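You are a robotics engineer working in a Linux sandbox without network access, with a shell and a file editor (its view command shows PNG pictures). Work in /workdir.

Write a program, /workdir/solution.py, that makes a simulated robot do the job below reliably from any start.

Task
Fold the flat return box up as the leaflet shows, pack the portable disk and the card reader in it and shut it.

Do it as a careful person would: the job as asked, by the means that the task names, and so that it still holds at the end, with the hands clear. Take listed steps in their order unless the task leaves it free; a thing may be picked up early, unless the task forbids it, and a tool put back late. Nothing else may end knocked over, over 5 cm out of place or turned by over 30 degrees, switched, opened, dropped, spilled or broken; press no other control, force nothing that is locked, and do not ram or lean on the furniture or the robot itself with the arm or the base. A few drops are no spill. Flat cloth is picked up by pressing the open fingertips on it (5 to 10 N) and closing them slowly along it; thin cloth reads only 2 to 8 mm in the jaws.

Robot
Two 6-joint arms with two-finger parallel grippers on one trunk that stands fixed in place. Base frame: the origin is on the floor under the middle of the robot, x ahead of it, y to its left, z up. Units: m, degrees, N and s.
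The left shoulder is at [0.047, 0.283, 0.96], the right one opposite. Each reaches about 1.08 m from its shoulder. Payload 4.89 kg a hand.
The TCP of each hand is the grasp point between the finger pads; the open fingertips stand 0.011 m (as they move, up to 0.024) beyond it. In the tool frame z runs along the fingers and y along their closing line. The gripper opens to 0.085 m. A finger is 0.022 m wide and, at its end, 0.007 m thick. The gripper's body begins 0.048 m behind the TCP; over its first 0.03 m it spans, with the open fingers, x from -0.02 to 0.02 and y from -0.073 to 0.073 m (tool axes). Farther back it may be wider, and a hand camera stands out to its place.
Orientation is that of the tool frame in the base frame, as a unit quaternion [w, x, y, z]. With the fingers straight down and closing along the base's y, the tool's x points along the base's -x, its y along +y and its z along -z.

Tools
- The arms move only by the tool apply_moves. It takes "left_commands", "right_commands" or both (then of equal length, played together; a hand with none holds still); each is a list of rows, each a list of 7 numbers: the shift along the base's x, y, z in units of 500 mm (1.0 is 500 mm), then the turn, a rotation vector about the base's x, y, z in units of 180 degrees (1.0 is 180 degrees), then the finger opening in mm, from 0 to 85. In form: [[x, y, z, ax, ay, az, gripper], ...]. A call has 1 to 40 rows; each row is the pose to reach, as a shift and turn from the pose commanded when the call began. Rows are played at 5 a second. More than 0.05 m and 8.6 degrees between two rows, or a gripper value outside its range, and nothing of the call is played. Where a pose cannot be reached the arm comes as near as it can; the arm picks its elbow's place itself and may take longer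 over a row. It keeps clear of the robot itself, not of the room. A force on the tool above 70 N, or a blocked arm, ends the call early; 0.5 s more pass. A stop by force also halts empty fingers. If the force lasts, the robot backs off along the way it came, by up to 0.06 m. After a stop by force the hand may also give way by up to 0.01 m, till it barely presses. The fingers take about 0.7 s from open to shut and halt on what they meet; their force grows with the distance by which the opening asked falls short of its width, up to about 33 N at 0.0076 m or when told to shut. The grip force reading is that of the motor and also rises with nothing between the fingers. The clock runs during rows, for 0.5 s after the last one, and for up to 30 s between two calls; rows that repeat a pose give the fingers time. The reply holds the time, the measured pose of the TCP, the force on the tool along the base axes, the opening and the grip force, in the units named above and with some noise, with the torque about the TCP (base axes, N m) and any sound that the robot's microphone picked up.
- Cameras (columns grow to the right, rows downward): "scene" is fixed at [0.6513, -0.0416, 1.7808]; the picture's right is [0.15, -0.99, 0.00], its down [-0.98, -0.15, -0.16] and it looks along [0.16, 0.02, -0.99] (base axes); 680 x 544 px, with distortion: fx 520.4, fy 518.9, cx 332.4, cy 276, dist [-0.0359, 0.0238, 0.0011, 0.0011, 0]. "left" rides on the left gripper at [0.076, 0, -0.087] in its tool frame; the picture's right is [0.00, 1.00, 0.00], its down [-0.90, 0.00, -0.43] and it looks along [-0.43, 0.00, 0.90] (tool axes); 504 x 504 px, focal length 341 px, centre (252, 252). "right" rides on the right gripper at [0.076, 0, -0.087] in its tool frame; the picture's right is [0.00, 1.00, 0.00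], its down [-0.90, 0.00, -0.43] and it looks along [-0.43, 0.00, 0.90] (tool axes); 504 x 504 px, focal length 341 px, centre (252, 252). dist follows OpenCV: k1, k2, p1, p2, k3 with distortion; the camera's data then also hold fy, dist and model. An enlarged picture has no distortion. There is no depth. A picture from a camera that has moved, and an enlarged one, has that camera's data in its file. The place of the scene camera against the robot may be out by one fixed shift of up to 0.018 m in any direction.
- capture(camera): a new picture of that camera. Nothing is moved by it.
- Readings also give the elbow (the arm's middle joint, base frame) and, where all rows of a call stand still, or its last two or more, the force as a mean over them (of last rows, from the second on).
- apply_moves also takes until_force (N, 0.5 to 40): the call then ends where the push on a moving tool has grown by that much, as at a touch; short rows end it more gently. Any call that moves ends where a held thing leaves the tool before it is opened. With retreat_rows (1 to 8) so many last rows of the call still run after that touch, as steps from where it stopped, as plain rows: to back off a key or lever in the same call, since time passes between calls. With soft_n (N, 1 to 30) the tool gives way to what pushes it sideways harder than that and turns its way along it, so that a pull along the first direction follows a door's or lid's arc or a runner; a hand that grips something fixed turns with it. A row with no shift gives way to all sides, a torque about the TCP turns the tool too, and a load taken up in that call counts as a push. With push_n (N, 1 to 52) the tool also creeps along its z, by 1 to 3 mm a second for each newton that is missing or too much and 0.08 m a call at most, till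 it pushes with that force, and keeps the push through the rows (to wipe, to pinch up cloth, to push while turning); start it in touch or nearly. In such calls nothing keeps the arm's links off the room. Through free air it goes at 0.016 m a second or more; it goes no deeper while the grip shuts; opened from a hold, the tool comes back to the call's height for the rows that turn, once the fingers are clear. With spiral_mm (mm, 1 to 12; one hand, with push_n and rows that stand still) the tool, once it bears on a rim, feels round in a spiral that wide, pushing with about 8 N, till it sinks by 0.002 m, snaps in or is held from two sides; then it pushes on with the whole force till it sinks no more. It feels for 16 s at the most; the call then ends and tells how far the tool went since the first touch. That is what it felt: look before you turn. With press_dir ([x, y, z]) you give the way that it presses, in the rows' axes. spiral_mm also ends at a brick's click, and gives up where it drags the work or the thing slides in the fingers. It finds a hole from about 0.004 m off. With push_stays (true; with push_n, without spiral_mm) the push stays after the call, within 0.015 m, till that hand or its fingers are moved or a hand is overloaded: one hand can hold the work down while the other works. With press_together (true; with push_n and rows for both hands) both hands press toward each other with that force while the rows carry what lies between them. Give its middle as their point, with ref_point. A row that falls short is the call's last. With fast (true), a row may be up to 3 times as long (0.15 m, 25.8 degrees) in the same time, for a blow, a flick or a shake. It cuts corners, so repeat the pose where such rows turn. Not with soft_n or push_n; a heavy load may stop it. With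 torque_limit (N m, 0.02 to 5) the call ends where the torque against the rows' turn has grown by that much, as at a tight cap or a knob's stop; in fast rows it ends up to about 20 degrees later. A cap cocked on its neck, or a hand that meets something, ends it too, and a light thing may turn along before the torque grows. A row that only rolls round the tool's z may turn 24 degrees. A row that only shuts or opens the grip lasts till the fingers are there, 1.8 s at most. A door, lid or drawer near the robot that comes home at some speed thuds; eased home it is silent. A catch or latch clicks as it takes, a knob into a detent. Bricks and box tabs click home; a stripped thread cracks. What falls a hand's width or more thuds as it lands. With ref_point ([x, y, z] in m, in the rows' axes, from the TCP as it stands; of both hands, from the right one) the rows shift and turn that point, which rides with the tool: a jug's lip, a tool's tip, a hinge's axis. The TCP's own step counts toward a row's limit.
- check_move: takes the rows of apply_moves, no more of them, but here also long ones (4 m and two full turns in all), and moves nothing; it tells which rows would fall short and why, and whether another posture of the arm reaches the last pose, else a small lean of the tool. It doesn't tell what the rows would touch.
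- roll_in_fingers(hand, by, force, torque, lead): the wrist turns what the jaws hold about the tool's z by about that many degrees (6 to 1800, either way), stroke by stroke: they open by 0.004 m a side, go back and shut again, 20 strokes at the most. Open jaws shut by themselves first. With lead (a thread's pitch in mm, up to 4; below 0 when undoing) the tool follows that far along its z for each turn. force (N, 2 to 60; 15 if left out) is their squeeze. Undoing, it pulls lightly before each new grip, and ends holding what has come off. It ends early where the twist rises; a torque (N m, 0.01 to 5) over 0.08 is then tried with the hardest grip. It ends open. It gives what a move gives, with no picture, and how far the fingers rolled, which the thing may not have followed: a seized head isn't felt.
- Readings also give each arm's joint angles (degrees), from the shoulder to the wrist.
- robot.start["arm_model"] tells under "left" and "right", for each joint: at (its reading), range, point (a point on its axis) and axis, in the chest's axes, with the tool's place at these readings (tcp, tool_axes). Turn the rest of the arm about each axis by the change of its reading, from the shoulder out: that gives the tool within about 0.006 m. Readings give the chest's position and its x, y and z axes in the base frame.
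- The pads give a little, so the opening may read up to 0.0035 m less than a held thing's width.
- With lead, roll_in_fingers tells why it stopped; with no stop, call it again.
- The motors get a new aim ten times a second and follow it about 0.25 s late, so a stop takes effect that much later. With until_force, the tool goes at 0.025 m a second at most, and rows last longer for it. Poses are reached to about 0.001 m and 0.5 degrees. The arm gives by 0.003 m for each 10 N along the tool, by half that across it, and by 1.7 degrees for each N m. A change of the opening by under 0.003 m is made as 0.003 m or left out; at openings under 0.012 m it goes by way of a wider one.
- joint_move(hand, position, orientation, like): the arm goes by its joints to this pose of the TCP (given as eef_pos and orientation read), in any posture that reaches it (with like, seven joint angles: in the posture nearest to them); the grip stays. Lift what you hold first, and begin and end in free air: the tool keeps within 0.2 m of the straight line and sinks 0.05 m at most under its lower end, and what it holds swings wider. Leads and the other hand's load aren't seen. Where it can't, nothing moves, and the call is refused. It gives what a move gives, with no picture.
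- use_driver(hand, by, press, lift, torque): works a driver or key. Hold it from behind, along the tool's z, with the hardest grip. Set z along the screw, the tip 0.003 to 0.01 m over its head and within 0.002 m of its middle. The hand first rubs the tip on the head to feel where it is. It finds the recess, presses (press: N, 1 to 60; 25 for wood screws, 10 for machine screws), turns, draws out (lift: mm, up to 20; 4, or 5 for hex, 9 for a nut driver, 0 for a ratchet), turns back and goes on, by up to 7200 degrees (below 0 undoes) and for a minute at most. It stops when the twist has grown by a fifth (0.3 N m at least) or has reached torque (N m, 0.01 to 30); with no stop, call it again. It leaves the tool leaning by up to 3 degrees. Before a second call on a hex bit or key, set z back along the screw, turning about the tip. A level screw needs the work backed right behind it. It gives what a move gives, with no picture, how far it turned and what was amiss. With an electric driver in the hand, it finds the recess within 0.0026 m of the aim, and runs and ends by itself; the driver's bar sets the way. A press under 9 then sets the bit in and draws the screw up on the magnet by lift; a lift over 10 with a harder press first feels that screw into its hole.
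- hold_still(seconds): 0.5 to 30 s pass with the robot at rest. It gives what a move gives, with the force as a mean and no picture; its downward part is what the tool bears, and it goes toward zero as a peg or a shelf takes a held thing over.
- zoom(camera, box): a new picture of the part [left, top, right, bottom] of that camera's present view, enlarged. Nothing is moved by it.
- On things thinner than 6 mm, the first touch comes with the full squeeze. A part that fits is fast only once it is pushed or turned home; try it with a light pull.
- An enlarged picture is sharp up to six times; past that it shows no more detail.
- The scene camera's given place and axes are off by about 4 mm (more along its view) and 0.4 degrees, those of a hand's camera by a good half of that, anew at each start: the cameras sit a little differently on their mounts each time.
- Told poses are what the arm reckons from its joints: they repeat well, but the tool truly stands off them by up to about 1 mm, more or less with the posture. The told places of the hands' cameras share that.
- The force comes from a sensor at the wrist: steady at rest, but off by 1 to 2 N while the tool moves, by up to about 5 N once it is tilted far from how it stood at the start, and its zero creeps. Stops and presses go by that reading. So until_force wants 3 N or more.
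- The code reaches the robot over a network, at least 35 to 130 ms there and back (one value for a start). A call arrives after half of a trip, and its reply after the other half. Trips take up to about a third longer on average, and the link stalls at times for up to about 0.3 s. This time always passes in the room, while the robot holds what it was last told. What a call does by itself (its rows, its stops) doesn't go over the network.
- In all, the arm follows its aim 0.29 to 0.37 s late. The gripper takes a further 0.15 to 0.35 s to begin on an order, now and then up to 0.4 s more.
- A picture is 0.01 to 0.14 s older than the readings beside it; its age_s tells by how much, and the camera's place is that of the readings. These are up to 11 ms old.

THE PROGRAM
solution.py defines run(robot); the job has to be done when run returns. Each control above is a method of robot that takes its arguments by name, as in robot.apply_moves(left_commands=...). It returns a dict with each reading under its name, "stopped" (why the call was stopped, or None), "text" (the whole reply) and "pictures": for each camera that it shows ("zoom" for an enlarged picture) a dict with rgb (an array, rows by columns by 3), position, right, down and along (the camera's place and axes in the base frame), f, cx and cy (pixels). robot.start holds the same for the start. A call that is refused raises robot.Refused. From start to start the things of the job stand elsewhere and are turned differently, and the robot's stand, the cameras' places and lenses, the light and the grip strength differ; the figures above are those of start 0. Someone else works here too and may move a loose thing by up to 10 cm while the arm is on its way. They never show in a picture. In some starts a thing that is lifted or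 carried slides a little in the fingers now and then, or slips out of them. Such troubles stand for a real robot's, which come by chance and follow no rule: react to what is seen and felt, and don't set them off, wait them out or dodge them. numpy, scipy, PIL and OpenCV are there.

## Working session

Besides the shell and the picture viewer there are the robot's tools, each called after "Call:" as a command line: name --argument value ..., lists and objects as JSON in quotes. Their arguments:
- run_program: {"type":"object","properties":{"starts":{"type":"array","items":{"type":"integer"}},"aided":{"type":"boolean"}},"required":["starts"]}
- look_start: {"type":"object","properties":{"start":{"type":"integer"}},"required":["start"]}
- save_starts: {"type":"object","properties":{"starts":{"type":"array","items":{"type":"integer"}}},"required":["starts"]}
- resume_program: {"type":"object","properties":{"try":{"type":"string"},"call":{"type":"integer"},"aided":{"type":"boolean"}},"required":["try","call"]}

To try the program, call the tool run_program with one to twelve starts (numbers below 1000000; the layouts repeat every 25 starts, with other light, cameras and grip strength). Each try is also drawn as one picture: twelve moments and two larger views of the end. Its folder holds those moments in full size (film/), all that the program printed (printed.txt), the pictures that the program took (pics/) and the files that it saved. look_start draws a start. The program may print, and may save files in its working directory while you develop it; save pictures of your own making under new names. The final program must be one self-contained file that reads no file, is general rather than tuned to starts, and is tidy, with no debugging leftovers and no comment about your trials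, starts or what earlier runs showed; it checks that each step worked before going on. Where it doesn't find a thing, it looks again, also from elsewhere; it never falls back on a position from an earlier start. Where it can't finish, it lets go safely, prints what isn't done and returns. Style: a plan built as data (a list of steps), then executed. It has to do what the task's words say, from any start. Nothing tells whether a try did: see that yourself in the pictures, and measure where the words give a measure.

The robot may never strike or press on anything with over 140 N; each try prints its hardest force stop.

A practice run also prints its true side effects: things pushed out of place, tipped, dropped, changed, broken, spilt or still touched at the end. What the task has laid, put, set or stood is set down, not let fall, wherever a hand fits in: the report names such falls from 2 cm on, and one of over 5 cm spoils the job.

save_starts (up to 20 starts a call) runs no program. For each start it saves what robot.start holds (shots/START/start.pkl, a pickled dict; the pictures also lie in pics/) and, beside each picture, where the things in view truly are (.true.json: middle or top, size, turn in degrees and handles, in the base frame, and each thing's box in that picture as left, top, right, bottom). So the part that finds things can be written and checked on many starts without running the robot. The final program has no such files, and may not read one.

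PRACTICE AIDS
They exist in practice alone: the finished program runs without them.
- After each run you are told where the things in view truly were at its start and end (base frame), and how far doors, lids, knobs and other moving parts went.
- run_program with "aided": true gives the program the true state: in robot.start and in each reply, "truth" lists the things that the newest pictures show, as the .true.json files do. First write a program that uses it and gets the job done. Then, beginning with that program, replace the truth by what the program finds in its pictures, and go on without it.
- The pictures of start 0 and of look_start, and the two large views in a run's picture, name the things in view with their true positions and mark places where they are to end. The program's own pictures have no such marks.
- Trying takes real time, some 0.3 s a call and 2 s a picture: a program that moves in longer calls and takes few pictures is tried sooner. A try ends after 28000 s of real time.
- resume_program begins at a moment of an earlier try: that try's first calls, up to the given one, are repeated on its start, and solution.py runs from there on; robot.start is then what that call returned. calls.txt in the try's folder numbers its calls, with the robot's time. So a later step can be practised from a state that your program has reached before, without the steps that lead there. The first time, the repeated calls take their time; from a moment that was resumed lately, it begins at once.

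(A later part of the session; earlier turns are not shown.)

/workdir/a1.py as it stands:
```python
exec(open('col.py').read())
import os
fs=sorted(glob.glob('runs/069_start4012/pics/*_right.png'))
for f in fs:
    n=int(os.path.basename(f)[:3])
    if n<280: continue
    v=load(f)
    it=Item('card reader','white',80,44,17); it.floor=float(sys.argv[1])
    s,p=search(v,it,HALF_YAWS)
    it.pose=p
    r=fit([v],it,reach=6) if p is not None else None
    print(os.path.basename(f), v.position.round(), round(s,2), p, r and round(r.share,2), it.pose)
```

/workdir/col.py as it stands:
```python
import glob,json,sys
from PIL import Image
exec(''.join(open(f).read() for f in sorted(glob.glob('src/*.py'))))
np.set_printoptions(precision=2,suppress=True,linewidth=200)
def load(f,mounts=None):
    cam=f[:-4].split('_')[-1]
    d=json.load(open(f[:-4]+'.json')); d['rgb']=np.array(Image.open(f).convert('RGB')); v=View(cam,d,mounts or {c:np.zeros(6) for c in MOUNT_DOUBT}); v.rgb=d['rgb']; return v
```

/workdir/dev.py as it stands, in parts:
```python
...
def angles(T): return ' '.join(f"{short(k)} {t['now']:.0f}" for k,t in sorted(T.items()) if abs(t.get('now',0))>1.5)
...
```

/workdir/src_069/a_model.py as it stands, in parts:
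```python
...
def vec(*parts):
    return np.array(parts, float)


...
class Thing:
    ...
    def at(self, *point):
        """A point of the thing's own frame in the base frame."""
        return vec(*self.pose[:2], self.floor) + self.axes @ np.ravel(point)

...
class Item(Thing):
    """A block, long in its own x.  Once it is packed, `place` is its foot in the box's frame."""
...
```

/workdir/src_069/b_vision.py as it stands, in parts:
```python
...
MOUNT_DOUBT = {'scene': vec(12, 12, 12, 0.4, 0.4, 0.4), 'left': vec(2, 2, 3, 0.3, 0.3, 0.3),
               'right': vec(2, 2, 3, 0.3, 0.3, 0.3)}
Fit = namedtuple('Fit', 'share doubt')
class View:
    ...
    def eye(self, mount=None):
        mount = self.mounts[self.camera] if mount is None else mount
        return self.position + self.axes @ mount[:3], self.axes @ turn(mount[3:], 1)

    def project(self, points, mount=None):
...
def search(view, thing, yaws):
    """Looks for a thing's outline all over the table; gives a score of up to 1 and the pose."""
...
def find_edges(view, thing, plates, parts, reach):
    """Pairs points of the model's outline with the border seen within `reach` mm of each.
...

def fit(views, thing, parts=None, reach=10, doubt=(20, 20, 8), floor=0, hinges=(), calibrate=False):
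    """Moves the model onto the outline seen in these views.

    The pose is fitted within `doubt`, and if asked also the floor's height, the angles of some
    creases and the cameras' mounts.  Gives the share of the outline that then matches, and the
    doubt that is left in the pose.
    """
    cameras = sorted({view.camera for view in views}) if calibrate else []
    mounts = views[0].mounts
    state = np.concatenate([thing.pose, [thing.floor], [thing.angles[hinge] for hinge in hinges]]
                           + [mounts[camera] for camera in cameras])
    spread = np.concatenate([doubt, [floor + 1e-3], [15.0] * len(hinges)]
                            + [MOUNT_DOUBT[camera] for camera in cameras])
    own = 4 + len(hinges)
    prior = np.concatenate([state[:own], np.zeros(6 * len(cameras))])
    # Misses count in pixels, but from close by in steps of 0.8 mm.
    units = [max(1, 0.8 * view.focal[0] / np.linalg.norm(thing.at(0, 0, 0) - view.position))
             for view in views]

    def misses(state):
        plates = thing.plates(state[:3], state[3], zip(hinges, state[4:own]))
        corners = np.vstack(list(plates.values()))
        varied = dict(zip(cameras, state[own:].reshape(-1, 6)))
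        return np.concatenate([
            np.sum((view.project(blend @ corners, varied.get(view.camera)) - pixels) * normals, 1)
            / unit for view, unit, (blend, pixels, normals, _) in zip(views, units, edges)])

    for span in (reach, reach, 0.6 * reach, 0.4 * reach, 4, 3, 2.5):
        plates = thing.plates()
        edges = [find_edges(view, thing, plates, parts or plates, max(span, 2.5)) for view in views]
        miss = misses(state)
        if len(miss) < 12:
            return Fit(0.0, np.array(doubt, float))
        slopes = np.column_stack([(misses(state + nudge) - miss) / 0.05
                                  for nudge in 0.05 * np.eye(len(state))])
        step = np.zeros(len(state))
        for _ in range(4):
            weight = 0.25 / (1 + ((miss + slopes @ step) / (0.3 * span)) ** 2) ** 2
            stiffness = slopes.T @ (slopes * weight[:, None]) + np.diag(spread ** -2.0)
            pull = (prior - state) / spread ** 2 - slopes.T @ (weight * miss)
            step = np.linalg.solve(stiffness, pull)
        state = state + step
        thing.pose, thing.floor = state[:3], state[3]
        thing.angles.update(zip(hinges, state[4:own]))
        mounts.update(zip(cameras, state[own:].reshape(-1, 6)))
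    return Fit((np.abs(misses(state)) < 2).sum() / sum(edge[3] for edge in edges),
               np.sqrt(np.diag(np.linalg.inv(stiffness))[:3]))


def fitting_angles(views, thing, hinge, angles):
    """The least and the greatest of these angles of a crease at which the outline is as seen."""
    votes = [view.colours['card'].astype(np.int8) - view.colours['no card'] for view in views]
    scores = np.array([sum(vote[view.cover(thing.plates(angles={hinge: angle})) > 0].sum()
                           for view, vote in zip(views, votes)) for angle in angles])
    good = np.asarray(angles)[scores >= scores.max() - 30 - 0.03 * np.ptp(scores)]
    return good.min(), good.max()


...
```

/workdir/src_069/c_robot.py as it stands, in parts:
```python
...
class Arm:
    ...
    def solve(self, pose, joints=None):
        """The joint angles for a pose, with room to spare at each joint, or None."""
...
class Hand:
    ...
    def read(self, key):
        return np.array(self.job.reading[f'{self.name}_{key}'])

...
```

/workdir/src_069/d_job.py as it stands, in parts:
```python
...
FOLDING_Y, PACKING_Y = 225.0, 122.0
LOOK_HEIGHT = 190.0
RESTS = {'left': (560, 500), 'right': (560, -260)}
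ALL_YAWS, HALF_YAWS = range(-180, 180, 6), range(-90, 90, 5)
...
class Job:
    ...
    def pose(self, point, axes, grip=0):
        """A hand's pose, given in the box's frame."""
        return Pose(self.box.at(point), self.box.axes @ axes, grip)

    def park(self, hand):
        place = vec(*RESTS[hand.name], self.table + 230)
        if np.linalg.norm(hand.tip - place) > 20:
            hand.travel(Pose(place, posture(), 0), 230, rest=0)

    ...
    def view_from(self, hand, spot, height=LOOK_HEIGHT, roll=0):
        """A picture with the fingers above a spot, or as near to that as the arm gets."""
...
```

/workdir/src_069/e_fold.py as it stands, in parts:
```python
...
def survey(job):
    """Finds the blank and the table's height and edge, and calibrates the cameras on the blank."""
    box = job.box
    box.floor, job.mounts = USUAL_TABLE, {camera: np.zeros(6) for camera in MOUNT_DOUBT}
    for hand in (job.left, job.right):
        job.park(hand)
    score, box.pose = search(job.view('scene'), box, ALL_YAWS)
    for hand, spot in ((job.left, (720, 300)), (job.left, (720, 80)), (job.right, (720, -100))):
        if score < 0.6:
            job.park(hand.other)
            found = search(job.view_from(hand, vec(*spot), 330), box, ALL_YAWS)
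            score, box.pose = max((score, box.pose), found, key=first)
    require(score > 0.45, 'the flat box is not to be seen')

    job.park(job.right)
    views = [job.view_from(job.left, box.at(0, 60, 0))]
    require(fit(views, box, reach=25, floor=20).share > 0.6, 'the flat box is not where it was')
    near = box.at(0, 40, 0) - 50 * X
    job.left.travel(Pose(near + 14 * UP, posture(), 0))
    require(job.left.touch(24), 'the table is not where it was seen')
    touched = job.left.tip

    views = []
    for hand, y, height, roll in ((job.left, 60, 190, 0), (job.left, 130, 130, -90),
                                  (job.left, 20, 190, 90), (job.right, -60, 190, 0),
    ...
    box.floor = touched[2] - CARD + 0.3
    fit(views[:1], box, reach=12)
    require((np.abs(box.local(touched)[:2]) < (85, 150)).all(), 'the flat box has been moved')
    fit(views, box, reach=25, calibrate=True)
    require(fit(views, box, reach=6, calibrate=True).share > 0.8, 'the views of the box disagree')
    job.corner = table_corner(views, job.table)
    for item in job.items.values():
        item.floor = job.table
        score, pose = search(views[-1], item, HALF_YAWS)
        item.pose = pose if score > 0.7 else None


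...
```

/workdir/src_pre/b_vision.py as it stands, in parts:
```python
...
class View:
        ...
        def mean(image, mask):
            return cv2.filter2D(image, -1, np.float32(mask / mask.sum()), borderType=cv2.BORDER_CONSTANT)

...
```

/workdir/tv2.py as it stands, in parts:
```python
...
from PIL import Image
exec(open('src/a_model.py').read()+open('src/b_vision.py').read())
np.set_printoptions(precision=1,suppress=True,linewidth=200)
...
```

View /workdir/v/a2.png

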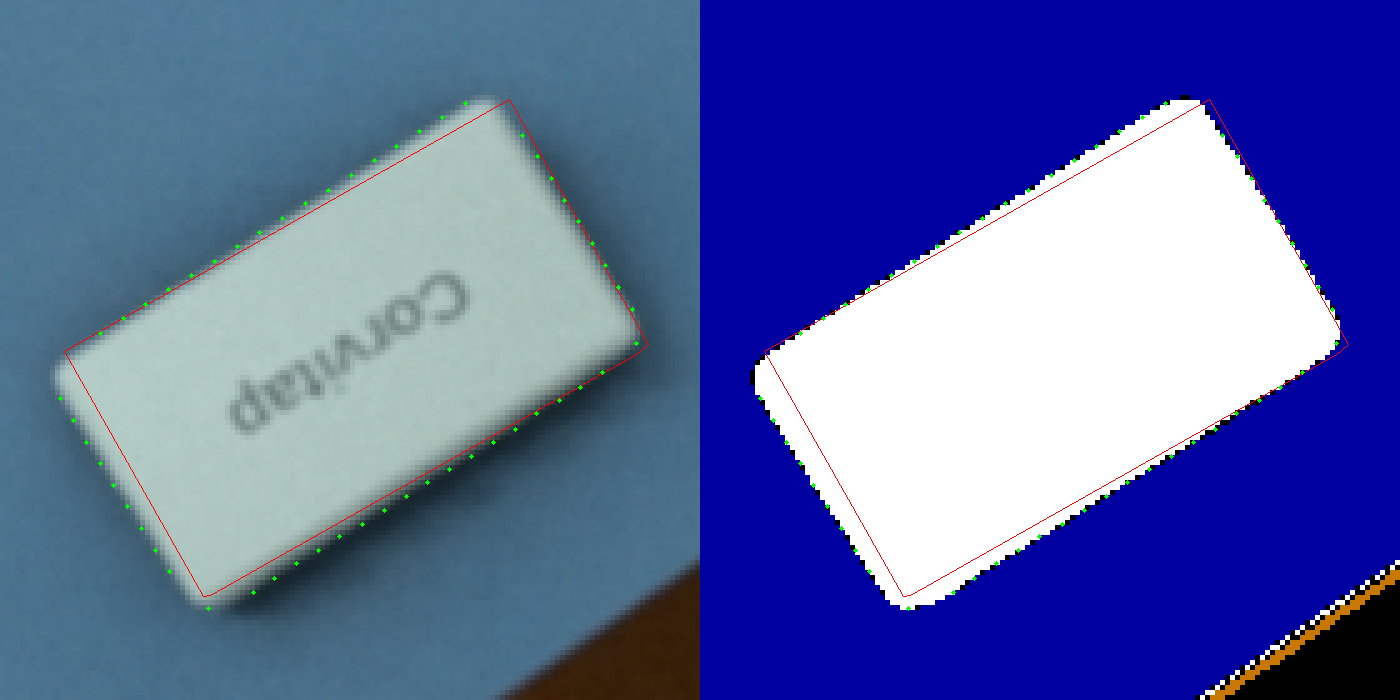

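```bash
cd /workdir && cat > a3.py <<'E'
exec(open('col.py').read())
import os,re
rows={}
ds=sorted(glob.glob('shots/*/pics'))+sorted(glob.glob('runs/06[269]*/pics'))
for d in ds:
    out=[]
    for cam in ('scene','left','right'):
        fs=sorted(glob.glob(f'{d}/*_{cam}.png'))
        if not fs: out.append('-'); continue
        v=load(fs[0])
        # table sample: grid points known to be table or things on it
        G=np.stack(np.meshgrid(np.arange(700,1000,10.),np.arange(-200,400,10.),[740.]),-1).reshape(-1,3)
        p=v.project(G); ok=(p>2).all(1)&(p<np.array(v.shape[::-1])-3).all(1)
        px=v.rgb[p[ok,1].astype(int),p[ok,0].astype(int)].astype(float)
        w=np.log((px[:,0]+6)/(px[:,2]+6)); t=px[w<np.percentile(w,40)]
        out.append('%3d %3d %3d (%.2f)'%(*np.median(t,0),v.colours['table'].mean()))
    print(d.ljust(28),' | '.join(out))
E
python3 a3.py
```

```text
shots/0/pics                  92 120 139 (0.30) | 106 139 133 (0.24) |  81 114 135 (0.25)
shots/1/pics                 111 148 178 (0.26) | 125 164 171 (0.28) | 116 160 201 (0.17)
shots/10/pics                 98 130 157 (0.30) |  94 126 137 (0.26) |  93 127 149 (0.37)
shots/11/pics                 91 133 156 (0.34) | 118 161 186 (0.22) | 106 146 170 (0.22)
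shots/12/pics                 71  99 122 (0.24) |  23  24  25 (0.22) | 101 140 164 (0.18)
shots/13/pics                 91 120 146 (0.28) | 110 146 171 (0.20) |  87 122 147 (0.31)
shots/14/pics                107 140 160 (0.27) | 105 144 170 (0.29) | 101 135 154 (0.28)
shots/15/pics                 97 129 154 (0.33) | 104 143 173 (0.22) |  94 137 167 (0.22)
shots/16/pics                102 136 151 (0.38) |  28  31  32 (0.15) | 114 146 162 (0.30)
shots/17/pics                 99 131 151 (0.32) | 105 134 150 (0.30) | 102 136 157 (0.27)
shots/18/pics                 88 124 149 (0.42) |  84 100  95 (0.22) |  84 123 146 (0.30)
shots/19/pics                 88 118 141 (0.41) | 103 145 176 (0.16) |  93 113 123 (0.27)
shots/2/pics                 104 142 160 (0.29) | 104 137 144 (0.27) | 119 156 179 (0.34)
shots/20/pics                 96 131 145 (0.36) |  99 137 155 (0.27) | 100 142 164 (0.19)
shots/21/pics                 83 120 146 (0.32) | 109 140 112 (0.39) | 110 160 195 (0.25)
shots/22/pics                 97 132 158 (0.30) |  90 133 162 (0.19) | 122 160 190 (0.27)
shots/23/pics                 86 116 134 (0.28) |  84 115 134 (0.32) | 104 147 173 (0.24)
shots/24/pics                 86 117 137 (0.30) |  40  40  36 (0.15) |  95 128 143 (0.26)
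shots/3/pics                  96 133 158 (0.26) | 107 143 166 (0.28) |  93 133 160 (0.26)
shots/4/pics                  87 128 157 (0.35) | 127 165 186 (0.17) |  89 128 160 (0.16)
shots/4012/pics               82 112 131 (0.34) |  29  31  30 (0.22) |  76 117 144 (0.29)
shots/4013/pics              254 255 255 (0.04) |  99 138 165 (0.36) |  93 138 169 (0.24)
shots/5/pics                  94 130 157 (0.25) | 114 148 122 (0.37) |  91 127 153 (0.19)
shots/5000/pics               71  89 106 (0.30) | 100 118  92 (0.31) |  95 131 156 (0.27)
shots/5001/pics              100 139 161 (0.37) | 112 150 173 (0.18) | 101 136 156 (0.12)
shots/5002/pics               91 125 150 (0.28) |  89 118 135 (0.27) |  88 128 159 (0.42)
shots/5003/pics              106 151 184 (0.29) | 106 146 136 (0.27) | 118 158 186 (0.21)
shots/5004/pics               98 135 157 (0.29) | 106 139 154 (0.24) | 111 155 181 (0.19)
shots/5005/pics               85 119 140 (0.32) |  78 100  86 (0.27) | 113 157 186 (0.22)
shots/5006/pics               88 130 158 (0.34) | 104 145 172 (0.27) | 108 150 181 (0.21)
shots/5007/pics               88 122 147 (0.30) | 128 133 108 (0.31) | 105 147 179 (0.16)
shots/5008/pics               98 133 153 (0.28) | 144 142 105 (0.34) | 115 161 190 (0.20)
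shots/5009/pics               95 129 153 (0.33) |  57  54  59 (0.15) |  21  23  23 (0.01)
shots/5010/pics               92 129 154 (0.26) | 108 146 130 (0.30) | 128 167 193 (0.26)
shots/5011/pics               95 142 170 (0.27) |  96 135 157 (0.33) |  65  79  76 (0.20)
shots/5012/pics               88 117 141 (0.29) |  88 109  84 (0.41) |  99 145 185 (0.26)
shots/5013/pics               94 125 144 (0.28) | 109 150 174 (0.32) |  94 131 156 (0.28)
shots/5014/pics               94 131 157 (0.32) | 120 164 196 (0.22) | 103 142 169 (0.23)
shots/5015/pics               86 120 149 (0.27) |  83 117 145 (0.19) |  88 135 172 (0.31)
shots/5016/pics               89 122 146 (0.38) | 107 148 173 (0.23) | 102 144 171 (0.25)
shots/5017/pics               89 124 150 (0.27) | 116 153 180 (0.14) | 103 140 163 (0.23)
shots/6/pics                 103 143 170 (0.31) | 114 152 174 (0.25) | 110 151 178 (0.34)
shots/7/pics                 108 143 168 (0.39) |  64  58  69 (0.19) | 134 171 195 (0.25)
shots/8/pics                  84 114 133 (0.33) | 106 136 152 (0.21) | 109 147 172 (0.16)
shots/9/pics                  97 133 160 (0.35) |  50  49  51 (0.16) |  96 134 159 (0.25)
runs/062_start2000/pics       83 113 130 (0.24) | 111 120  94 (0.36) | 103 141 162 (0.16)
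runs/062_start2001/pics      104 138 158 (0.28) | 129 166 148 (0.18) | 108 146 174 (0.15)
runs/062_start2003/pics       89 135 170 (0.40) | 116 152 173 (0.26) | 124 167 198 (0.19)
runs/062_start2004/pics       87 121 146 (0.42) |  99 149 185 (0.19) | 118 158 184 (0.17)
runs/062_start2006/pics      100 141 167 (0.31) | 103 143 163 (0.21) |  84 121 142 (0.25)
runs/062_start2007/pics       87 119 140 (0.29) | 103 131 104 (0.26) | 123 157 182 (0.18)
runs/062_start2008/pics       85 116 139 (0.27) |  30  37  41 (0.28) |  94 128 149 (0.24)
runs/062_start2012/pics       99 137 162 (0.25) |  99 138 161 (0.25) | 102 148 177 (0.19)
runs/062_start2014/pics      116 161 190 (0.27) | 116 158 184 (0.23) |  92 123 145 (0.21)
runs/062_start2016/pics      102 141 164 (0.34) | 138 187 177 (0.23) | 135 184 213 (0.21)
runs/062_start2017/pics       86 125 152 (0.32) |  85 118 139 (0.24) | 102 147 176 (0.30)
runs/062_start2018/pics       84 113 130 (0.38) | 115 141 151 (0.21) |  89 121 137 (0.29)
runs/066_start3002/pics       86 121 139 (0.32) | 113 145 160 (0.15) | 103 143 163 (0.30)
runs/066_start3005/pics       73 102 121 (0.33) |  97 136 157 (0.26) |  80 122 150 (0.20)
runs/066_start3007/pics      118 155 177 (0.29) | 130 166 133 (0.30) | 134 177 208 (0.19)
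runs/066_start3008/pics      100 134 157 (0.32) | 121 135 107 (0.33) |  22  24  26 (0.01)
runs/066_start3009/pics       83 128 167 (0.20) | 102 133 147 (0.21) |  22  24  24 (0.01)
runs/066_start3010/pics      117 155 178 (0.29) |  45  45  41 (0.20) | 118 160 186 (0.29)
runs/066_start3012/pics      114 152 169 (0.29) | 121 161 182 (0.25) | 122 157 175 (0.26)
runs/066_start3015/pics      105 148 179 (0.30) | 105 145 173 (0.30) | 155 217 254 (0.23)
runs/066_start3019/pics       90 129 157 (0.29) |  83 115 137 (0.22) |  95 134 163 (0.36)
runs/066_start3021/pics      105 146 165 (0.37) |  49  51  47 (0.23) | 118 156 175 (0.21)
runs/066_start3022/pics       96 126 146 (0.34) | 116 149 172 (0.17) | 111 151 176 (0.19)
runs/066_start3023/pics       94 128 155 (0.27) | 102 139 163 (0.25) | 106 156 188 (0.31)
runs/069_start4000/pics       82 120 144 (0.28) |  51  51  49 (0.17) | 106 147 175 (0.20)
runs/069_start4001/pics      119 154 173 (0.29) | 126 159 152 (0.18) | 126 161 190 (0.12)
runs/069_start4004/pics       85 118 144 (0.39) |  95 125 145 (0.35) | 107 149 174 (0.19)
runs/069_start4008/pics       83 114 142 (0.14) |  49  50  50 (0.28) |  19  20  23 (0.01)
runs/069_start4011/pics       84 122 143 (0.34) | 108 153 178 (0.22) |  84  98 103 (0.21)
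runs/069_start4012/pics       82 112 131 (0.34) |  29  31  30 (0.22) |  76 117 144 (0.29)
runs/069_start4013/pics      254 255 255 (0.04) |  99 138 165 (0.36) |  93 138 169 (0.24)
runs/069_start4014/pics       90 129 150 (0.22) | 103 141 161 (0.38) | 101 140 159 (0.21)
runs/069_start4017/pics       87 121 143 (0.30) | 111 149 170 (0.18) |  97 134 156 (0.27)
runs/069_start4020/pics       88 121 143 (0.30) |  75  73  69 (0.27) |  26  29  28 (0.00)
runs/069_start4022/pics       83 118 143 (0.31) | 127 175 207 (0.23) |  99 141 172 (0.27)
runs/069_start4024/pics       98 136 168 (0.27) | 112 142 113 (0.26) |  90 124 145 (0.19)
```

```bash
cd /workdir && python3 - <<'E'
from PIL import Image
import glob
fs=['shots/4013/pics/000_scene.png']+sorted(glob.glob('runs/069_start4013/pics/*_scene.png'))[1:2]+sorted(glob.glob('runs/066_start3015/pics/*_right.png'))[:1]+sorted(glob.glob('runs/066_start3015/pics/*_right.png'))[-6:-5]
print(fs)
W=Image.new('RGB',(1360,1050))
for i,f in enumerate(fs): W.paste(Image.open(f),(680*(i%2),544*(i//2)))
W.resize((1020,788)).save('v/a3.png')
E
cat shots/4013/pics/000_scene.json | head -40; ls runs/069_start4013/pics | head -30
```

```text
['shots/4013/pics/000_scene.png', 'runs/069_start4013/pics/003_scene.png', 'runs/066_start3015/pics/000_right.png', 'runs/066_start3015/pics/283_right.png']
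{"position": [0.5664, 0.0145, 1.7343], "right": [0.1725, -0.985, 0.0], "down": [-0.9581, -0.1678, -0.2321], "along": [0.2286, 0.04, -0.9727], "f": 515.2, "cx": 332.4, "cy": 276.0, "fy": 513.8, "dist": [-0.0359, 0.0238, 0.0011, 0.0011, 0], "model": "radial", "age_s": 0.125}000_left.json
000_left.png
000_right.json
000_right.png
000_scene.json
000_scene.png
003_scene.json
003_scene.png
006_left.json
006_left.png
009_left.json
009_left.png
014_left.json
014_left.png
016_left.json
016_left.png
019_left.json
019_left.png
023_right.json
023_right.png
025_right.json
025_right.png
028_scene.json
028_scene.png
035_left.json
035_left.png
052_left.json
052_left.png
057_left.json
057_left.png
```

View /workdir/v/a3.png

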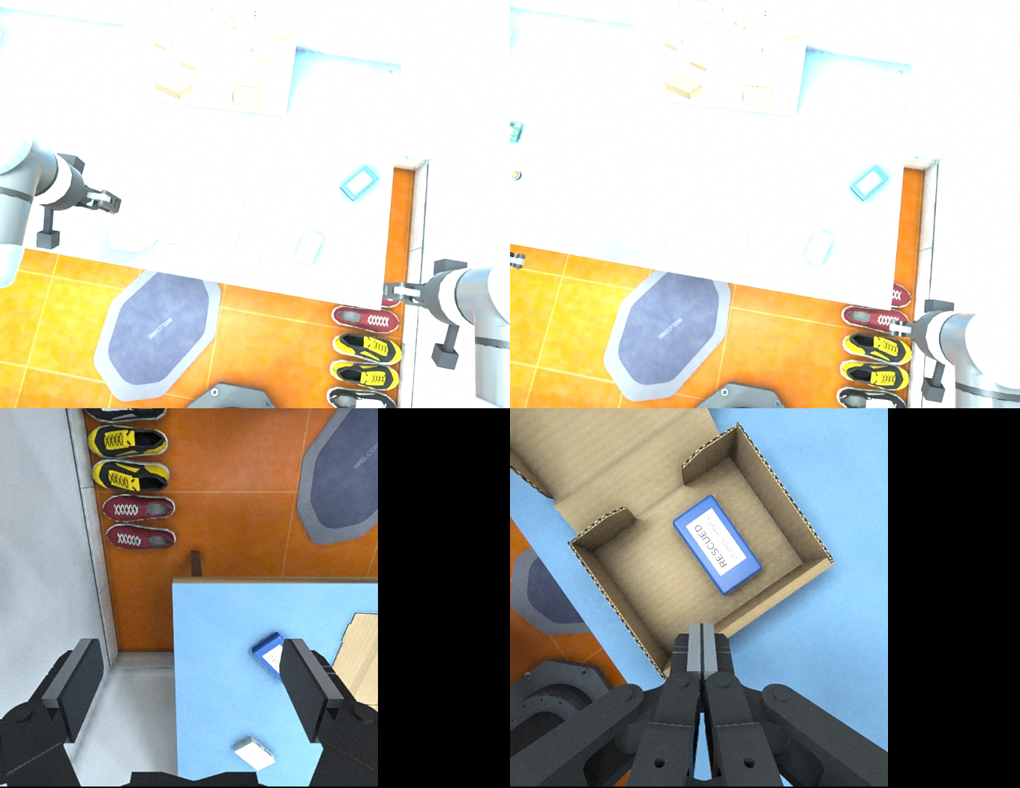

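```bash
cd /workdir && grep -n "scene" src/*.py && grep -n "fit(" src/*.py && python3 - <<'E'
import re
p='src/b_vision.py'; s=open(p).read()
old=s[s.index("def fit(views"):s.index("def fitting_angles")]
new='''def fit(views, thing, parts=None, reach=10, doubt=(20, 20, 8), floor=0, hinges=(), calibrate=False):
    """Moves the model onto the outline seen in these views.

    The pose is fitted within `doubt`, and if asked also the floor's height, the angles of some
    creases and the cameras' mounts.  Gives the share of the outline that then matches, and the
    doubt that is left in the pose.
    """
    cameras = sorted({view.camera for view in views}) if calibrate else []
    mounts = views[0].mounts
    # Blur swells the outline of a thing that is brighter than the table, and shrinks a darker one.
    swell = 0 if thing.colour == 'card' else 2
    state = np.concatenate([thing.pose, [thing.floor, 0], [thing.angles[part] for part in hinges]]
                           + [mounts[camera] for camera in cameras])
    spread = np.concatenate([doubt, vec(floor, swell) + 1e-3, [15.0] * len(hinges)]
                            + [MOUNT_DOUBT[camera] for camera in cameras])
    own = 5 + len(hinges)
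    prior = np.concatenate([state[:own], np.zeros(6 * len(cameras))])
    # Misses count in pixels, but from close by in steps of 0.8 mm.
    units = [max(1, 0.8 * view.focal[0] / np.linalg.norm(thing.at(0, 0, 0) - view.position))
             for view in views]

    def misses(state):
        plates = thing.plates(state[:3], state[3], zip(hinges, state[5:own]))
        corners = np.vstack(list(plates.values()))
        varied = dict(zip(cameras, state[own:].reshape(-1, 6)))
        return np.concatenate([
            (np.sum((view.project(blend @ corners, varied.get(view.camera)) - pixels) * normals, 1)
             + state[4]) / unit
            for view, unit, (blend, pixels, normals, _) in zip(views, units, edges)])

    for span in (reach, reach, 0.6 * reach, 0.4 * reach, 4, 3, 2.5):
        plates = thing.plates()
        edges = [find_edges(view, thing, plates, parts or plates, max(span, 2.5)) for view in views]
        miss = misses(state)
        if len(miss) < 12:
            return Fit(0.0, np.array(doubt, float))
        slopes = np.column_stack([(misses(state + nudge) - miss) / 0.05
                                  for nudge in 0.05 * np.eye(len(state))])
        step = np.zeros(len(state))
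        for _ in range(4):
            weight = 0.25 / (1 + ((miss + slopes @ step) / (0.3 * span)) ** 2) ** 2
            stiffness = slopes.T @ (slopes * weight[:, None]) + np.diag(spread ** -2.0)
            pull = (prior - state) / spread ** 2 - slopes.T @ (weight * miss)
            step = np.linalg.solve(stiffness, pull)
        state = state + step
        thing.pose, thing.floor = state[:3], state[3]
        thing.angles.update(zip(hinges, state[5:own]))
        mounts.update(zip(cameras, state[own:].reshape(-1, 6)))
    return Fit((np.abs(misses(state)) < 2).sum() / sum(edge[3] for edge in edges),
               np.sqrt(np.diag(np.linalg.inv(stiffness))[:3]))


'''
open(p,'w').write(s.replace(old,new))
E
python3 a1.py 740 | awk 'NR%2'
```

```text
src/b_vision.py:6:MOUNT_DOUBT = {'scene': vec(12, 12, 12, 0.4, 0.4, 0.4), 'left': vec(2, 2, 3, 0.3, 0.3, 0.3),
src/d_job.py:98:            views.append(self.view('scene'))
src/e_fold.py:9:    score, box.pose = search(job.view('scene'), box, ALL_YAWS)
src/e_fold.py:33:    views.append(job.view('scene'))
src/g_pack.py:44:        view = job.view('scene') if spot is None else job.view_down(vec(*spot))
src/b_vision.py:164:def fit(views, thing, parts=None, reach=10, doubt=(20, 20, 8), floor=0, hinges=(), calibrate=False):
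src/d_job.py:81:        result = fit(views, box, [part for part in box.panels if not part.endswith('ear')], reach,
src/e_fold.py:19:    require(fit(views, box, reach=25, floor=20).share > 0.6, 'the flat box is not where it was')
src/e_fold.py:35:    fit(views[:1], box, reach=12)
src/e_fold.py:37:    fit(views, box, reach=25, calibrate=True)
src/e_fold.py:38:    require(fit(views, box, reach=6, calibrate=True).share > 0.8, 'the views of the box disagree')
src/g_pack.py:18:    if score > SURE and (in_tray(job, item) or fit([view], item, reach=6).share > 0.6):
src/g_pack.py:224:            match = fit([job.view('right')], item, reach=8)
282_right.png [ 719.   93. 1022.] 0.4 [792. 115.  75.] 0.0 [792. 115.  75.]
289_right.png [ 872. -225. 1022.] 0.95 [ 891. -194.   -5.] 1.0 [ 890.93 -194.23   -2.55]
293_right.png [ 738. -152. 1022.] 0.84 [ 894. -197.    0.] 1.0 [ 895.04 -195.69   -2.48]
297_right.png [ 907. -151. 1023.] 0.56 [ 891. -197.   -5.] 0.86 [ 890.61 -196.25   -2.67]
301_right.png [ 758. -229. 1021.] 0.92 [ 894. -194.    0.] 1.0 [ 894.15 -193.85   -2.47]
306_right.png [ 907. -231. 1022.] 0.92 [ 891. -194.   -5.] 0.98 [ 890.04 -193.87   -2.5 ]
310_right.png [ 913.   41. 1021.] 0.62 [1023.   16.   80.] 0.5 [1022.4    16.81   83.  ]
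321_right.png [ 946.  -29. 1022.] 0.62 [1056.   25.  -90.] 0.57 [1056.82   23.38  -92.48]
328_right.png [ 716.   94. 1022.] 0.39 [792. 115.  75.] 0.0 [792. 115.  75.]
332_right.png [ 872. -225. 1022.] 0.95 [ 891. -194.   -5.] 1.0 [ 890.77 -194.26   -2.54]
336_right.png [ 869. -224. 1022.] 0.94 [ 891. -194.   -5.] 0.98 [ 890.94 -194.17   -2.54]
340_right.png [ 872. -222. 1022.] 0.95 [ 891. -194.   -5.] 0.98 [ 891.06 -194.49   -2.54]
344_right.png [ 869. -222. 1022.] 0.95 [ 891. -194.   -5.] 0.98 [ 890.84 -194.24   -2.51]
349_right.png [ 952.  -43. 1022.] 0.6 [1056.   25.  -90.] 0.52 [1056.44   23.73  -92.55]
366_right.png [ 716.  182. 1022.] 0.39 [786. 205. -85.] 0.0 [786. 205. -85.]
370_right.png [ 872. -226. 1022.] 0.95 [ 891. -194.   -5.] 0.96 [ 891.01 -194.54   -2.61]
374_right.png [ 869. -226. 1022.] 0.95 [ 891. -194.   -5.] 0.98 [ 890.94 -194.26   -2.58]
378_right.png [ 872. -223. 1022.] 0.95 [ 891. -194.   -5.] 1.0 [ 890.78 -194.32   -2.54]
382_right.png [ 870. -222. 1022.] 0.94 [ 891. -194.   -5.] 1.0 [ 890.99 -194.24   -2.51]
387_right.png [ 952.  -44. 1022.] 0.6 [1056.   25.  -90.] 0.52 [1056.57   23.54  -92.57]
397_right.png [ 716.  182. 1022.] 0.39 [786. 205. -85.] 0.0 [786. 205. -85.]
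401_right.png [ 872. -226. 1022.] 0.95 [ 891. -194.   -5.] 1.0 [ 890.86 -194.14   -2.58]
405_right.png [ 869. -226. 1022.] 0.94 [ 891. -194.   -5.] 1.0 [ 890.97 -194.22   -2.53]
428_right.png [ 716.   92. 1022.] 0.98 [711. 124. -90.] 0.0 [711. 124. -90.]
```

```bash
cd /workdir && nproc && cat > a4.py <<'E'
exec(open('col.py').read())
import os,pickle
from multiprocessing import Pool
cv2.setNumThreads(1)
def one(f):
    d=json.load(open(f[:-4]+'.json'))
    down=d['along'][2]<-0.995
    low=d['position'][2]<0.93
    if not(down): return []
    v=load(f); out=[]
    for a in (('portable disk','navy',96,52,16),('card reader','white',80,44,17)):
        it=Item(*a); it.floor=740
        s,p=search(v,it,HALF_YAWS)
        if p is None or s<0.45: continue
        it.pose=p
        try: r=fit([v],it,reach=6)
        except Exception as e: print(f,e); continue
        out.append((f,a[0],float(s),float(r.share),it.pose.copy(),r.doubt,v.position))
    return out
if __name__=='__main__':
    fs=sorted(glob.glob('runs/06[0-9]*/pics/*_right.png'))+sorted(glob.glob('runs/05[0-9]*/pics/*_right.png'))
    with Pool(4) as P: R=sum(P.map(one,fs,chunksize=20),[])
    pickle.dump(R,open('v/a4.pkl','wb')); print(len(R))
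E
time python3 a4.py
```

```text
2
Still running in the background as job /tmp/bash_jobs.1000/a981a89c0307 (pid 11620).
```

```bash
cd /workdir && ls runs/06[0-9]*/pics/*_right.png runs/05[0-9]*/pics/*_right.png | wc -l; sed -n 330,406p src/e_fold.py; cat /tmp/bash_jobs.1000/a981a89c0307/stdout
```

```text
1821
    wall, lid = box.angles['back wall'], box.angles['lid']
    flap = np.clip(box.angles['flap'], 55, 75)

    def pinch(wall, lid, flap, pull, grip=0, along=20):
        return job.pose(on_flap(wall, lid, flap, along) + pull * slope(wall),
                        posture(90, 90 - wall - lid - flap), grip)

    states = [(wall, lid, flap, 0), (wall + lid + 5, 0, flap, 3), (55, 0, 60, 3), (82, 0, 48, 3),
              (55, 0, 60, 2), (36, 0, flap, 0)]
    hand.travel(pinch(*states[0], grip=40, along=90), rest=0)
    hand.go(pinch(*states[0], grip=40), step=20, rest=1)
    hand.set_jaws(0, rest=4)
    require(1.5 < hand.gap < 5, 'the flap is not between the fingers')
    job.loose |= {'back wall', 'lid'}
    hand.go(*(pinch(*state) for state in through(states, 8)), rest=1, carrying=True)
    hand.set_jaws(50, rest=3)
    hand.go(pinch(*states[-1], grip=50, along=90))
    hand.headroom = 230
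    box.angles.update({'back wall': 32, 'lid': 3})
    views = job.view_box(hand, IN_TRAY.eye)
    job.measure(views, 'back wall', 0, 90)
    job.match_box(views)
    require(box.angles['back wall'] > 18, 'the lid did not stay raised')


def shut(job):
    """Pushes the lid over, tucks its flap in behind the front wall and presses it down."""
    box, right, grip = job.box, job.right, 40
    left = job.pin(ON_RIDGE)

    def by_its_end(wall):
        point = on_lid(wall, 0, LID_LENGTH, 1.5) - 25 * slope(70) - 11 * slope(160)
        return job.pose(point, posture(90, 20, -90))

    def on_its_face(wall, lid, along, tilt):
        axes = posture(90, tilt, -90)
        return job.pose(touching(on_lid(wall, lid, along, 1.5), slope(wall + lid - 90), axes), axes)

    def astride(lid, along, tilt):
        """One finger bears on the lid, so far along it, and the other on the flap."""
        axes = turn(X, tilt) @ posture()
        point = on_lid(90, lid, along, 1.5) + axes @ (0, -grip / 2, shortening(grip))
        return job.pose(point, axes, grip)

    def via(axes, *points):
        return [job.pose((0, *point), axes) for point in points]

    left.travel(*via(posture(90, 20, -90), (335, 45)), rest=0)
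    left.go(*map(by_its_end, np.linspace(15, 70, 14)), step=15)
    states = [*between((72, 0, 118, 20), (90, 0, 70, 35), 8),
              *between((90, 0, 70, 35), (90, 58, 55, 40), 14)]
    left.go(*(on_its_face(*state) for state in states), step=15, rest=2)
    box.angles.update(SPRUNG_BACK)

    # The right hand takes the lid over, and the left one backs the box while the flap goes in.
    over, bearing_on = astride(*TUCKING[0]), astride(*TUCKING[1])
    right.ease_off(22)
    right.go(*via(ON_RIDGE.axes, (-115, 75), (-115, 135)), raised(over, 25), step=20)
    right.go(over, bearing_on, step=8, rest=1)
    behind = posture(90, 40, -90)
    left.go(*via(behind, (36, 106), (110, 100), (110, 50)),
            job.pose(touching(vec(0, 78.5, 48), Y, behind), behind), step=20, rest=1)
    poses = [astride(*state) for state in through(TUCKING[1:], 3)]
    require(not right.go(*poses[:-3], step=3, until_force=16), 'the flap did not go in')
    right.go(*poses[-3:], step=2, rest=3, until_force=25)
    left.go(*via(behind, (110, 55), (120, 110)), step=20)
    right.go(raised(right.aim, 30), step=6)
    job.make_way(left)

    box.angles.update({'back wall': 89, 'lid': 91, 'flap': 89})
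    views = job.view_box(right, (0, -110))
    if not (job.match_box(views) and box.angles['back wall'] > 80
            and box.angles['back wall'] + job.measure(views, 'lid', 0, 96)[0] > 168):
        box.angles.update(SPRUNG_BACK)
        raise Trouble('the lid did not stay down')


2
```

```bash
cd /workdir && python3 - <<'E'
p='src/e_fold.py'; s=open(p).read()
s=s.replace("""    job.park(job.right)
    views.append(job.view('scene'))
    box.floor = touched""","""    views.append(job.view_from(job.right, vec(720, -150), OVERVIEW_HEIGHT))
    job.park(job.right)
    views.append(job.view('scene'))
    box.floor = touched""")
s=s.replace("""        score, pose = search(views[-1], item, HALF_YAWS)
""","""        score, pose = max((search(view, item, HALF_YAWS) for view in views[-2:]), key=first)
""")
s=s.replace("search(job.view_from(hand, vec(*spot), 330), box, ALL_YAWS)","search(job.view_from(hand, vec(*spot), OVERVIEW_HEIGHT), box, ALL_YAWS)")
s=s.replace('''"""Finds the blank and the table's height and edge, and calibrates the cameras on the blank."""''','''"""Finds the blank, the table and the items, and calibrates the cameras on the blank."""''')
open(p,'w').write(s)
p='src/d_job.py'; s=open(p).read()
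s=s.replace("LOOK_HEIGHT = 190.0","LOOK_HEIGHT, OVERVIEW_HEIGHT = 190.0, 330.0")
open(p,'w').write(s)
E
awk 'length>100' src/*.py; cat /tmp/bash_jobs.1000/a981a89c0307/stdout; cat dev.py
```

```text
2

# ======== dev only
import sys, pickle, json, time, base64, traceback
from PIL import Image
np.set_printoptions(precision=1,suppress=True,linewidth=200)
PIV={'back wall':(0,76.5),'front wall':(0,-76.5),'left side':(-91.5,0),'right side':(91.5,0),'':(0,0)}
FLAT={'lid':(0,129.4),'lid flap':(0,272.5),'left lid wing':(-87,201.3),'right lid wing':(87,201.3)}
class Spy:
    def __init__(s,r): s.r=r; s.n=CALL0; s.T={}; s.A={}; s.start=r.start; s.Refused=r.Refused; s.pics=[]; s.fresh={}
    def __getattr__(s,k):
        f=getattr(s.r,k)
        def g(**kw):
            t0=time.time(); r=f(**kw); s.n+=1; WALL[k=='apply_moves']+=time.time()-t0
            if k in('capture','zoom'):
                s.fresh={}
                if 'truth' in r:
                    tr=r['truth']
                    for t in (tr['things'] if isinstance(tr,dict) else tr): s.fresh[t['name'].replace('flat return box','').strip()]=t
                    s.T.update(s.fresh)
                s.pics.append((s.n,kw.get('camera'),list(r['pictures'].values())[0],s.fresh,s.state()))
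            if r.get('stopped') and 'as much as was asked' not in r['stopped']: LOG(f'   [{s.n}] stopped: '+r['stopped'][:110])
            if r.get('heard'): LOG(f'   [{s.n}] heard {r["heard"]}')
            return r
        return g
    def state(s):
        j=s.job
        return pickle.dumps({**{k:v for k,v in j.__dict__.items() if k not in('robot','reading','left','right','box','items')},
          'box':(j.box.pose,j.box.floor,j.box.angles),'items':{k:(i.pose,i.floor) for k,i in j.items.items()},'places':{k:i.place for k,i in j.items.items()},
          'hands':{h.name:(tuple(h.aim),h.pressing,h.headroom) for h in (j.left,j.right)}})
LINES=[]; WALL=[0,0]; T00=time.time()
def LOG(t,loud=True):
    LINES.append(t)
    if loud and LOUD: print(t)
def truepose(T):
    A=[];B=[]
    flat=all(k in T and abs(T[k]['now'])<1 for k in('back wall','lid'))
    for k,v in {**PIV,**(FLAT if flat else {})}.items():
        if k in T: A.append(v); B.append((T[k].get('pivot') or T[k].get('centre'))[:2])
    if len(A)<3: return None
    A=np.array(A); B=1000*np.array(B); a=A-A.mean(0); b=B-B.mean(0)
    yaw=np.degrees(np.arctan2((a[:,0]*b[:,1]-a[:,1]*b[:,0]).sum(),(a*b).sum()))
    return vec(*(B.mean(0)-turn(UP,yaw)[:2,:2]@A.mean(0)),yaw)
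def short(k): return ''.join(w[0] for w in k.split())+('' if len(k)>3 else 'id')
def angles(T): return ' '.join(f"{short(k)} {t['now']:.0f}" for k,t in sorted(T.items()) if abs(t.get('now',0))>1.5)
def report(job,tag):
    spy=job.robot; tp=truepose(spy.fresh)
    e='' if tp is None or job.box.pose is None else f'err {wrap(job.box.pose-tp)}'
    LOG(f'   [{spy.n}] {tag} {job.box.pose} {e} | {angles(spy.fresh)}',False)
    return e
_match=Job.match_box
def match_box(job,views,*a,**k):
    r=_match(job,views,*a,**k); report(job,('match ' if r else 'NO MATCH ')+views[0].camera[0]+' '+' '.join(f'{short(h)} {job.box.angles[h]:.0f}' for h in sorted(job.loose))); return r
Job.match_box=match_box
_measure=Job.measure
def measure(job,views,hinge,*a,**k):
    r=_measure(job,views,hinge,*a,**k); LOG(f'      {hinge} {r[0]:.0f}..{r[1]:.0f}',False); return r
Job.measure=measure
_seen=seen
def seen(job,item,view):
    r=_seen(job,item,view); t=job.robot.fresh.get(item.name); e=''
    if t and r: e=np.r_[item.pose[:2]-1000*np.array(t['centre'][:2]),wrap(item.pose[2]-t['yaw'],180)]
    LOG(f'   [{job.robot.n}] seen {item.name} {item.pose} err {e} '+(f'in box {job.box.local(item.at(0,0,0))}' if r and in_tray(job,item) else ''),False); return r
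_go=Hand.go; TRACING=[0]
def peek(j):
    T={}; n=len(j.robot.pics)
    for c in ('scene','left','right'): j.robot.capture(camera=c); T.update(j.robot.fresh)
    del j.robot.pics[n:]
    tp=truepose(T); LOG('            T '+' '.join(f"{short(k)} {t['now']:.0f}" for k,t in sorted(T.items()) if 'now' in t and short(k) in TRACING[0])+('' if tp is None else f' moved {wrap(tp-j.box.pose)}'),False)
def go(h,*a,**k):
    j=h.job
    if TRACING[0] and len(a)>SPLIT and 'until_force' not in k:
        for i in range(0,len(a),SPLIT): r=go(h,*a[i:i+SPLIT],**{**k,'rest':max(1,k.get('rest',0))})
        return r
    r=_go(h,*a,**k)
    if j.box.pose is not None: LOG(f'        ({j.robot.n}) {sys._getframe(1).f_code.co_name} {h.name[0]} {j.box.local(h.tip)} F {j.box.axes.T@h.force} gap {h.gap:.1f}'+(' touch' if r else ''),False)
    if TRACING[0]: peek(j)
    return r
Hand.go=go
_room=room_between; ROOM=[1e3]
_apart=Hand.keep_apart
def keep_apart(h,rows):
    global room_between
    def rb(a,b): r=_room(a,b); ROOM[0]=min(ROOM[0],r); return r
    room_between=rb
    try: _apart(h,rows)
    finally: room_between=_room
Hand.keep_apart=keep_apart
_run=run; _init=Job.__init__
def run(robot):
    global STATE,CALL0
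    steps=range(len(PLAN))[FIRST:LAST]
    if robot.start['clock']<1:
        STATE=''; CALL0=0; steps=range(len(PLAN))[:LAST]
    elif ONLY: steps=ONLY
    if STATE:
        model=robot.start.get('arm_model') or pickle.loads(base64.b64decode(MODEL))
        robot.start={**robot.hold_still(seconds=0.5),'arm_model':model}
    spy=Spy(robot); spy.n+=bool(STATE)
    def init(job,r):
        _init(job,r); spy.job=job
        pickle.dump(robot.start['arm_model'],open('model.pkl','wb'))
        if STATE:
            st=pickle.loads(base64.b64decode(STATE))
            job.box.pose,job.box.floor,job.box.angles=st.pop('box')
            for k,v in st.pop('items').items(): job.items[k].pose,job.items[k].floor=v
            for k,v in st.pop('places',{}).items(): job.items[k].place=v
            for k,(aim,p,hr) in st.pop('hands').items(): h=getattr(job,k); h.aim=Pose(*aim); h.pressing=p; h.headroom=hr
            job.__dict__.update(st)
    Job.__init__=init
    states={}
    def wrapstep(i,st):
        def act(job,*a):
            TRACING[0]=TRACE.get(i); ROOM[0]=1e3; states.setdefault(i,(spy.n,spy.state()))
            try: st.action(job,*a)
            except Exception as e:
                LOG(f'{i} {st.name} FAILED [{spy.n}] {e!r} line {[f.lineno for f in traceback.extract_tb(e.__traceback__)[1:4]]}')
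                if STOP: raise SystemExit
                raise
            if i==0:
                me=min(STARTS,key=lambda n:np.abs(wrap(job.box.pose-STARTS[n])).sum())
                globals().update(VAR.get(me,{})); LOG(f'layout {me} {VAR.get(me,"")}',False)
            states[i+1]=(spy.n,spy.state())
            tp=truepose(spy.fresh); e='' if tp is None else f'err {wrap(job.box.pose-tp)}'
            LOG(f'{i} {st.name[-16:]} [{spy.n}] {job.reading["clock"]:.0f}s room {ROOM[0]:.0f} {e} | {angles(spy.fresh)}')
            LOG(f'      wall {time.time()-T00:.0f} pics {WALL[0]:.0f} moves {WALL[1]:.0f} cpu {time.process_time():.0f}',False)
        return st._replace(action=act)
    PLAN[:]=[wrapstep(i,PLAN[i]) for i in steps]
    try:
        _run(spy)
        if EXTRA: EXTRA(spy.job)
    except SystemExit: pass
    finally:
        open('log.txt','w').write('\n'.join(LINES)+'\n'); pickle.dump(states,open('states.pkl','wb'))
        if KEEP: pickle.dump([(n,c,{**p,'rgb':cv2.imencode('.png',p['rgb'])[1]},t,s) for n,c,p,t,s in spy.pics],open('pics.pkl','wb'))
```

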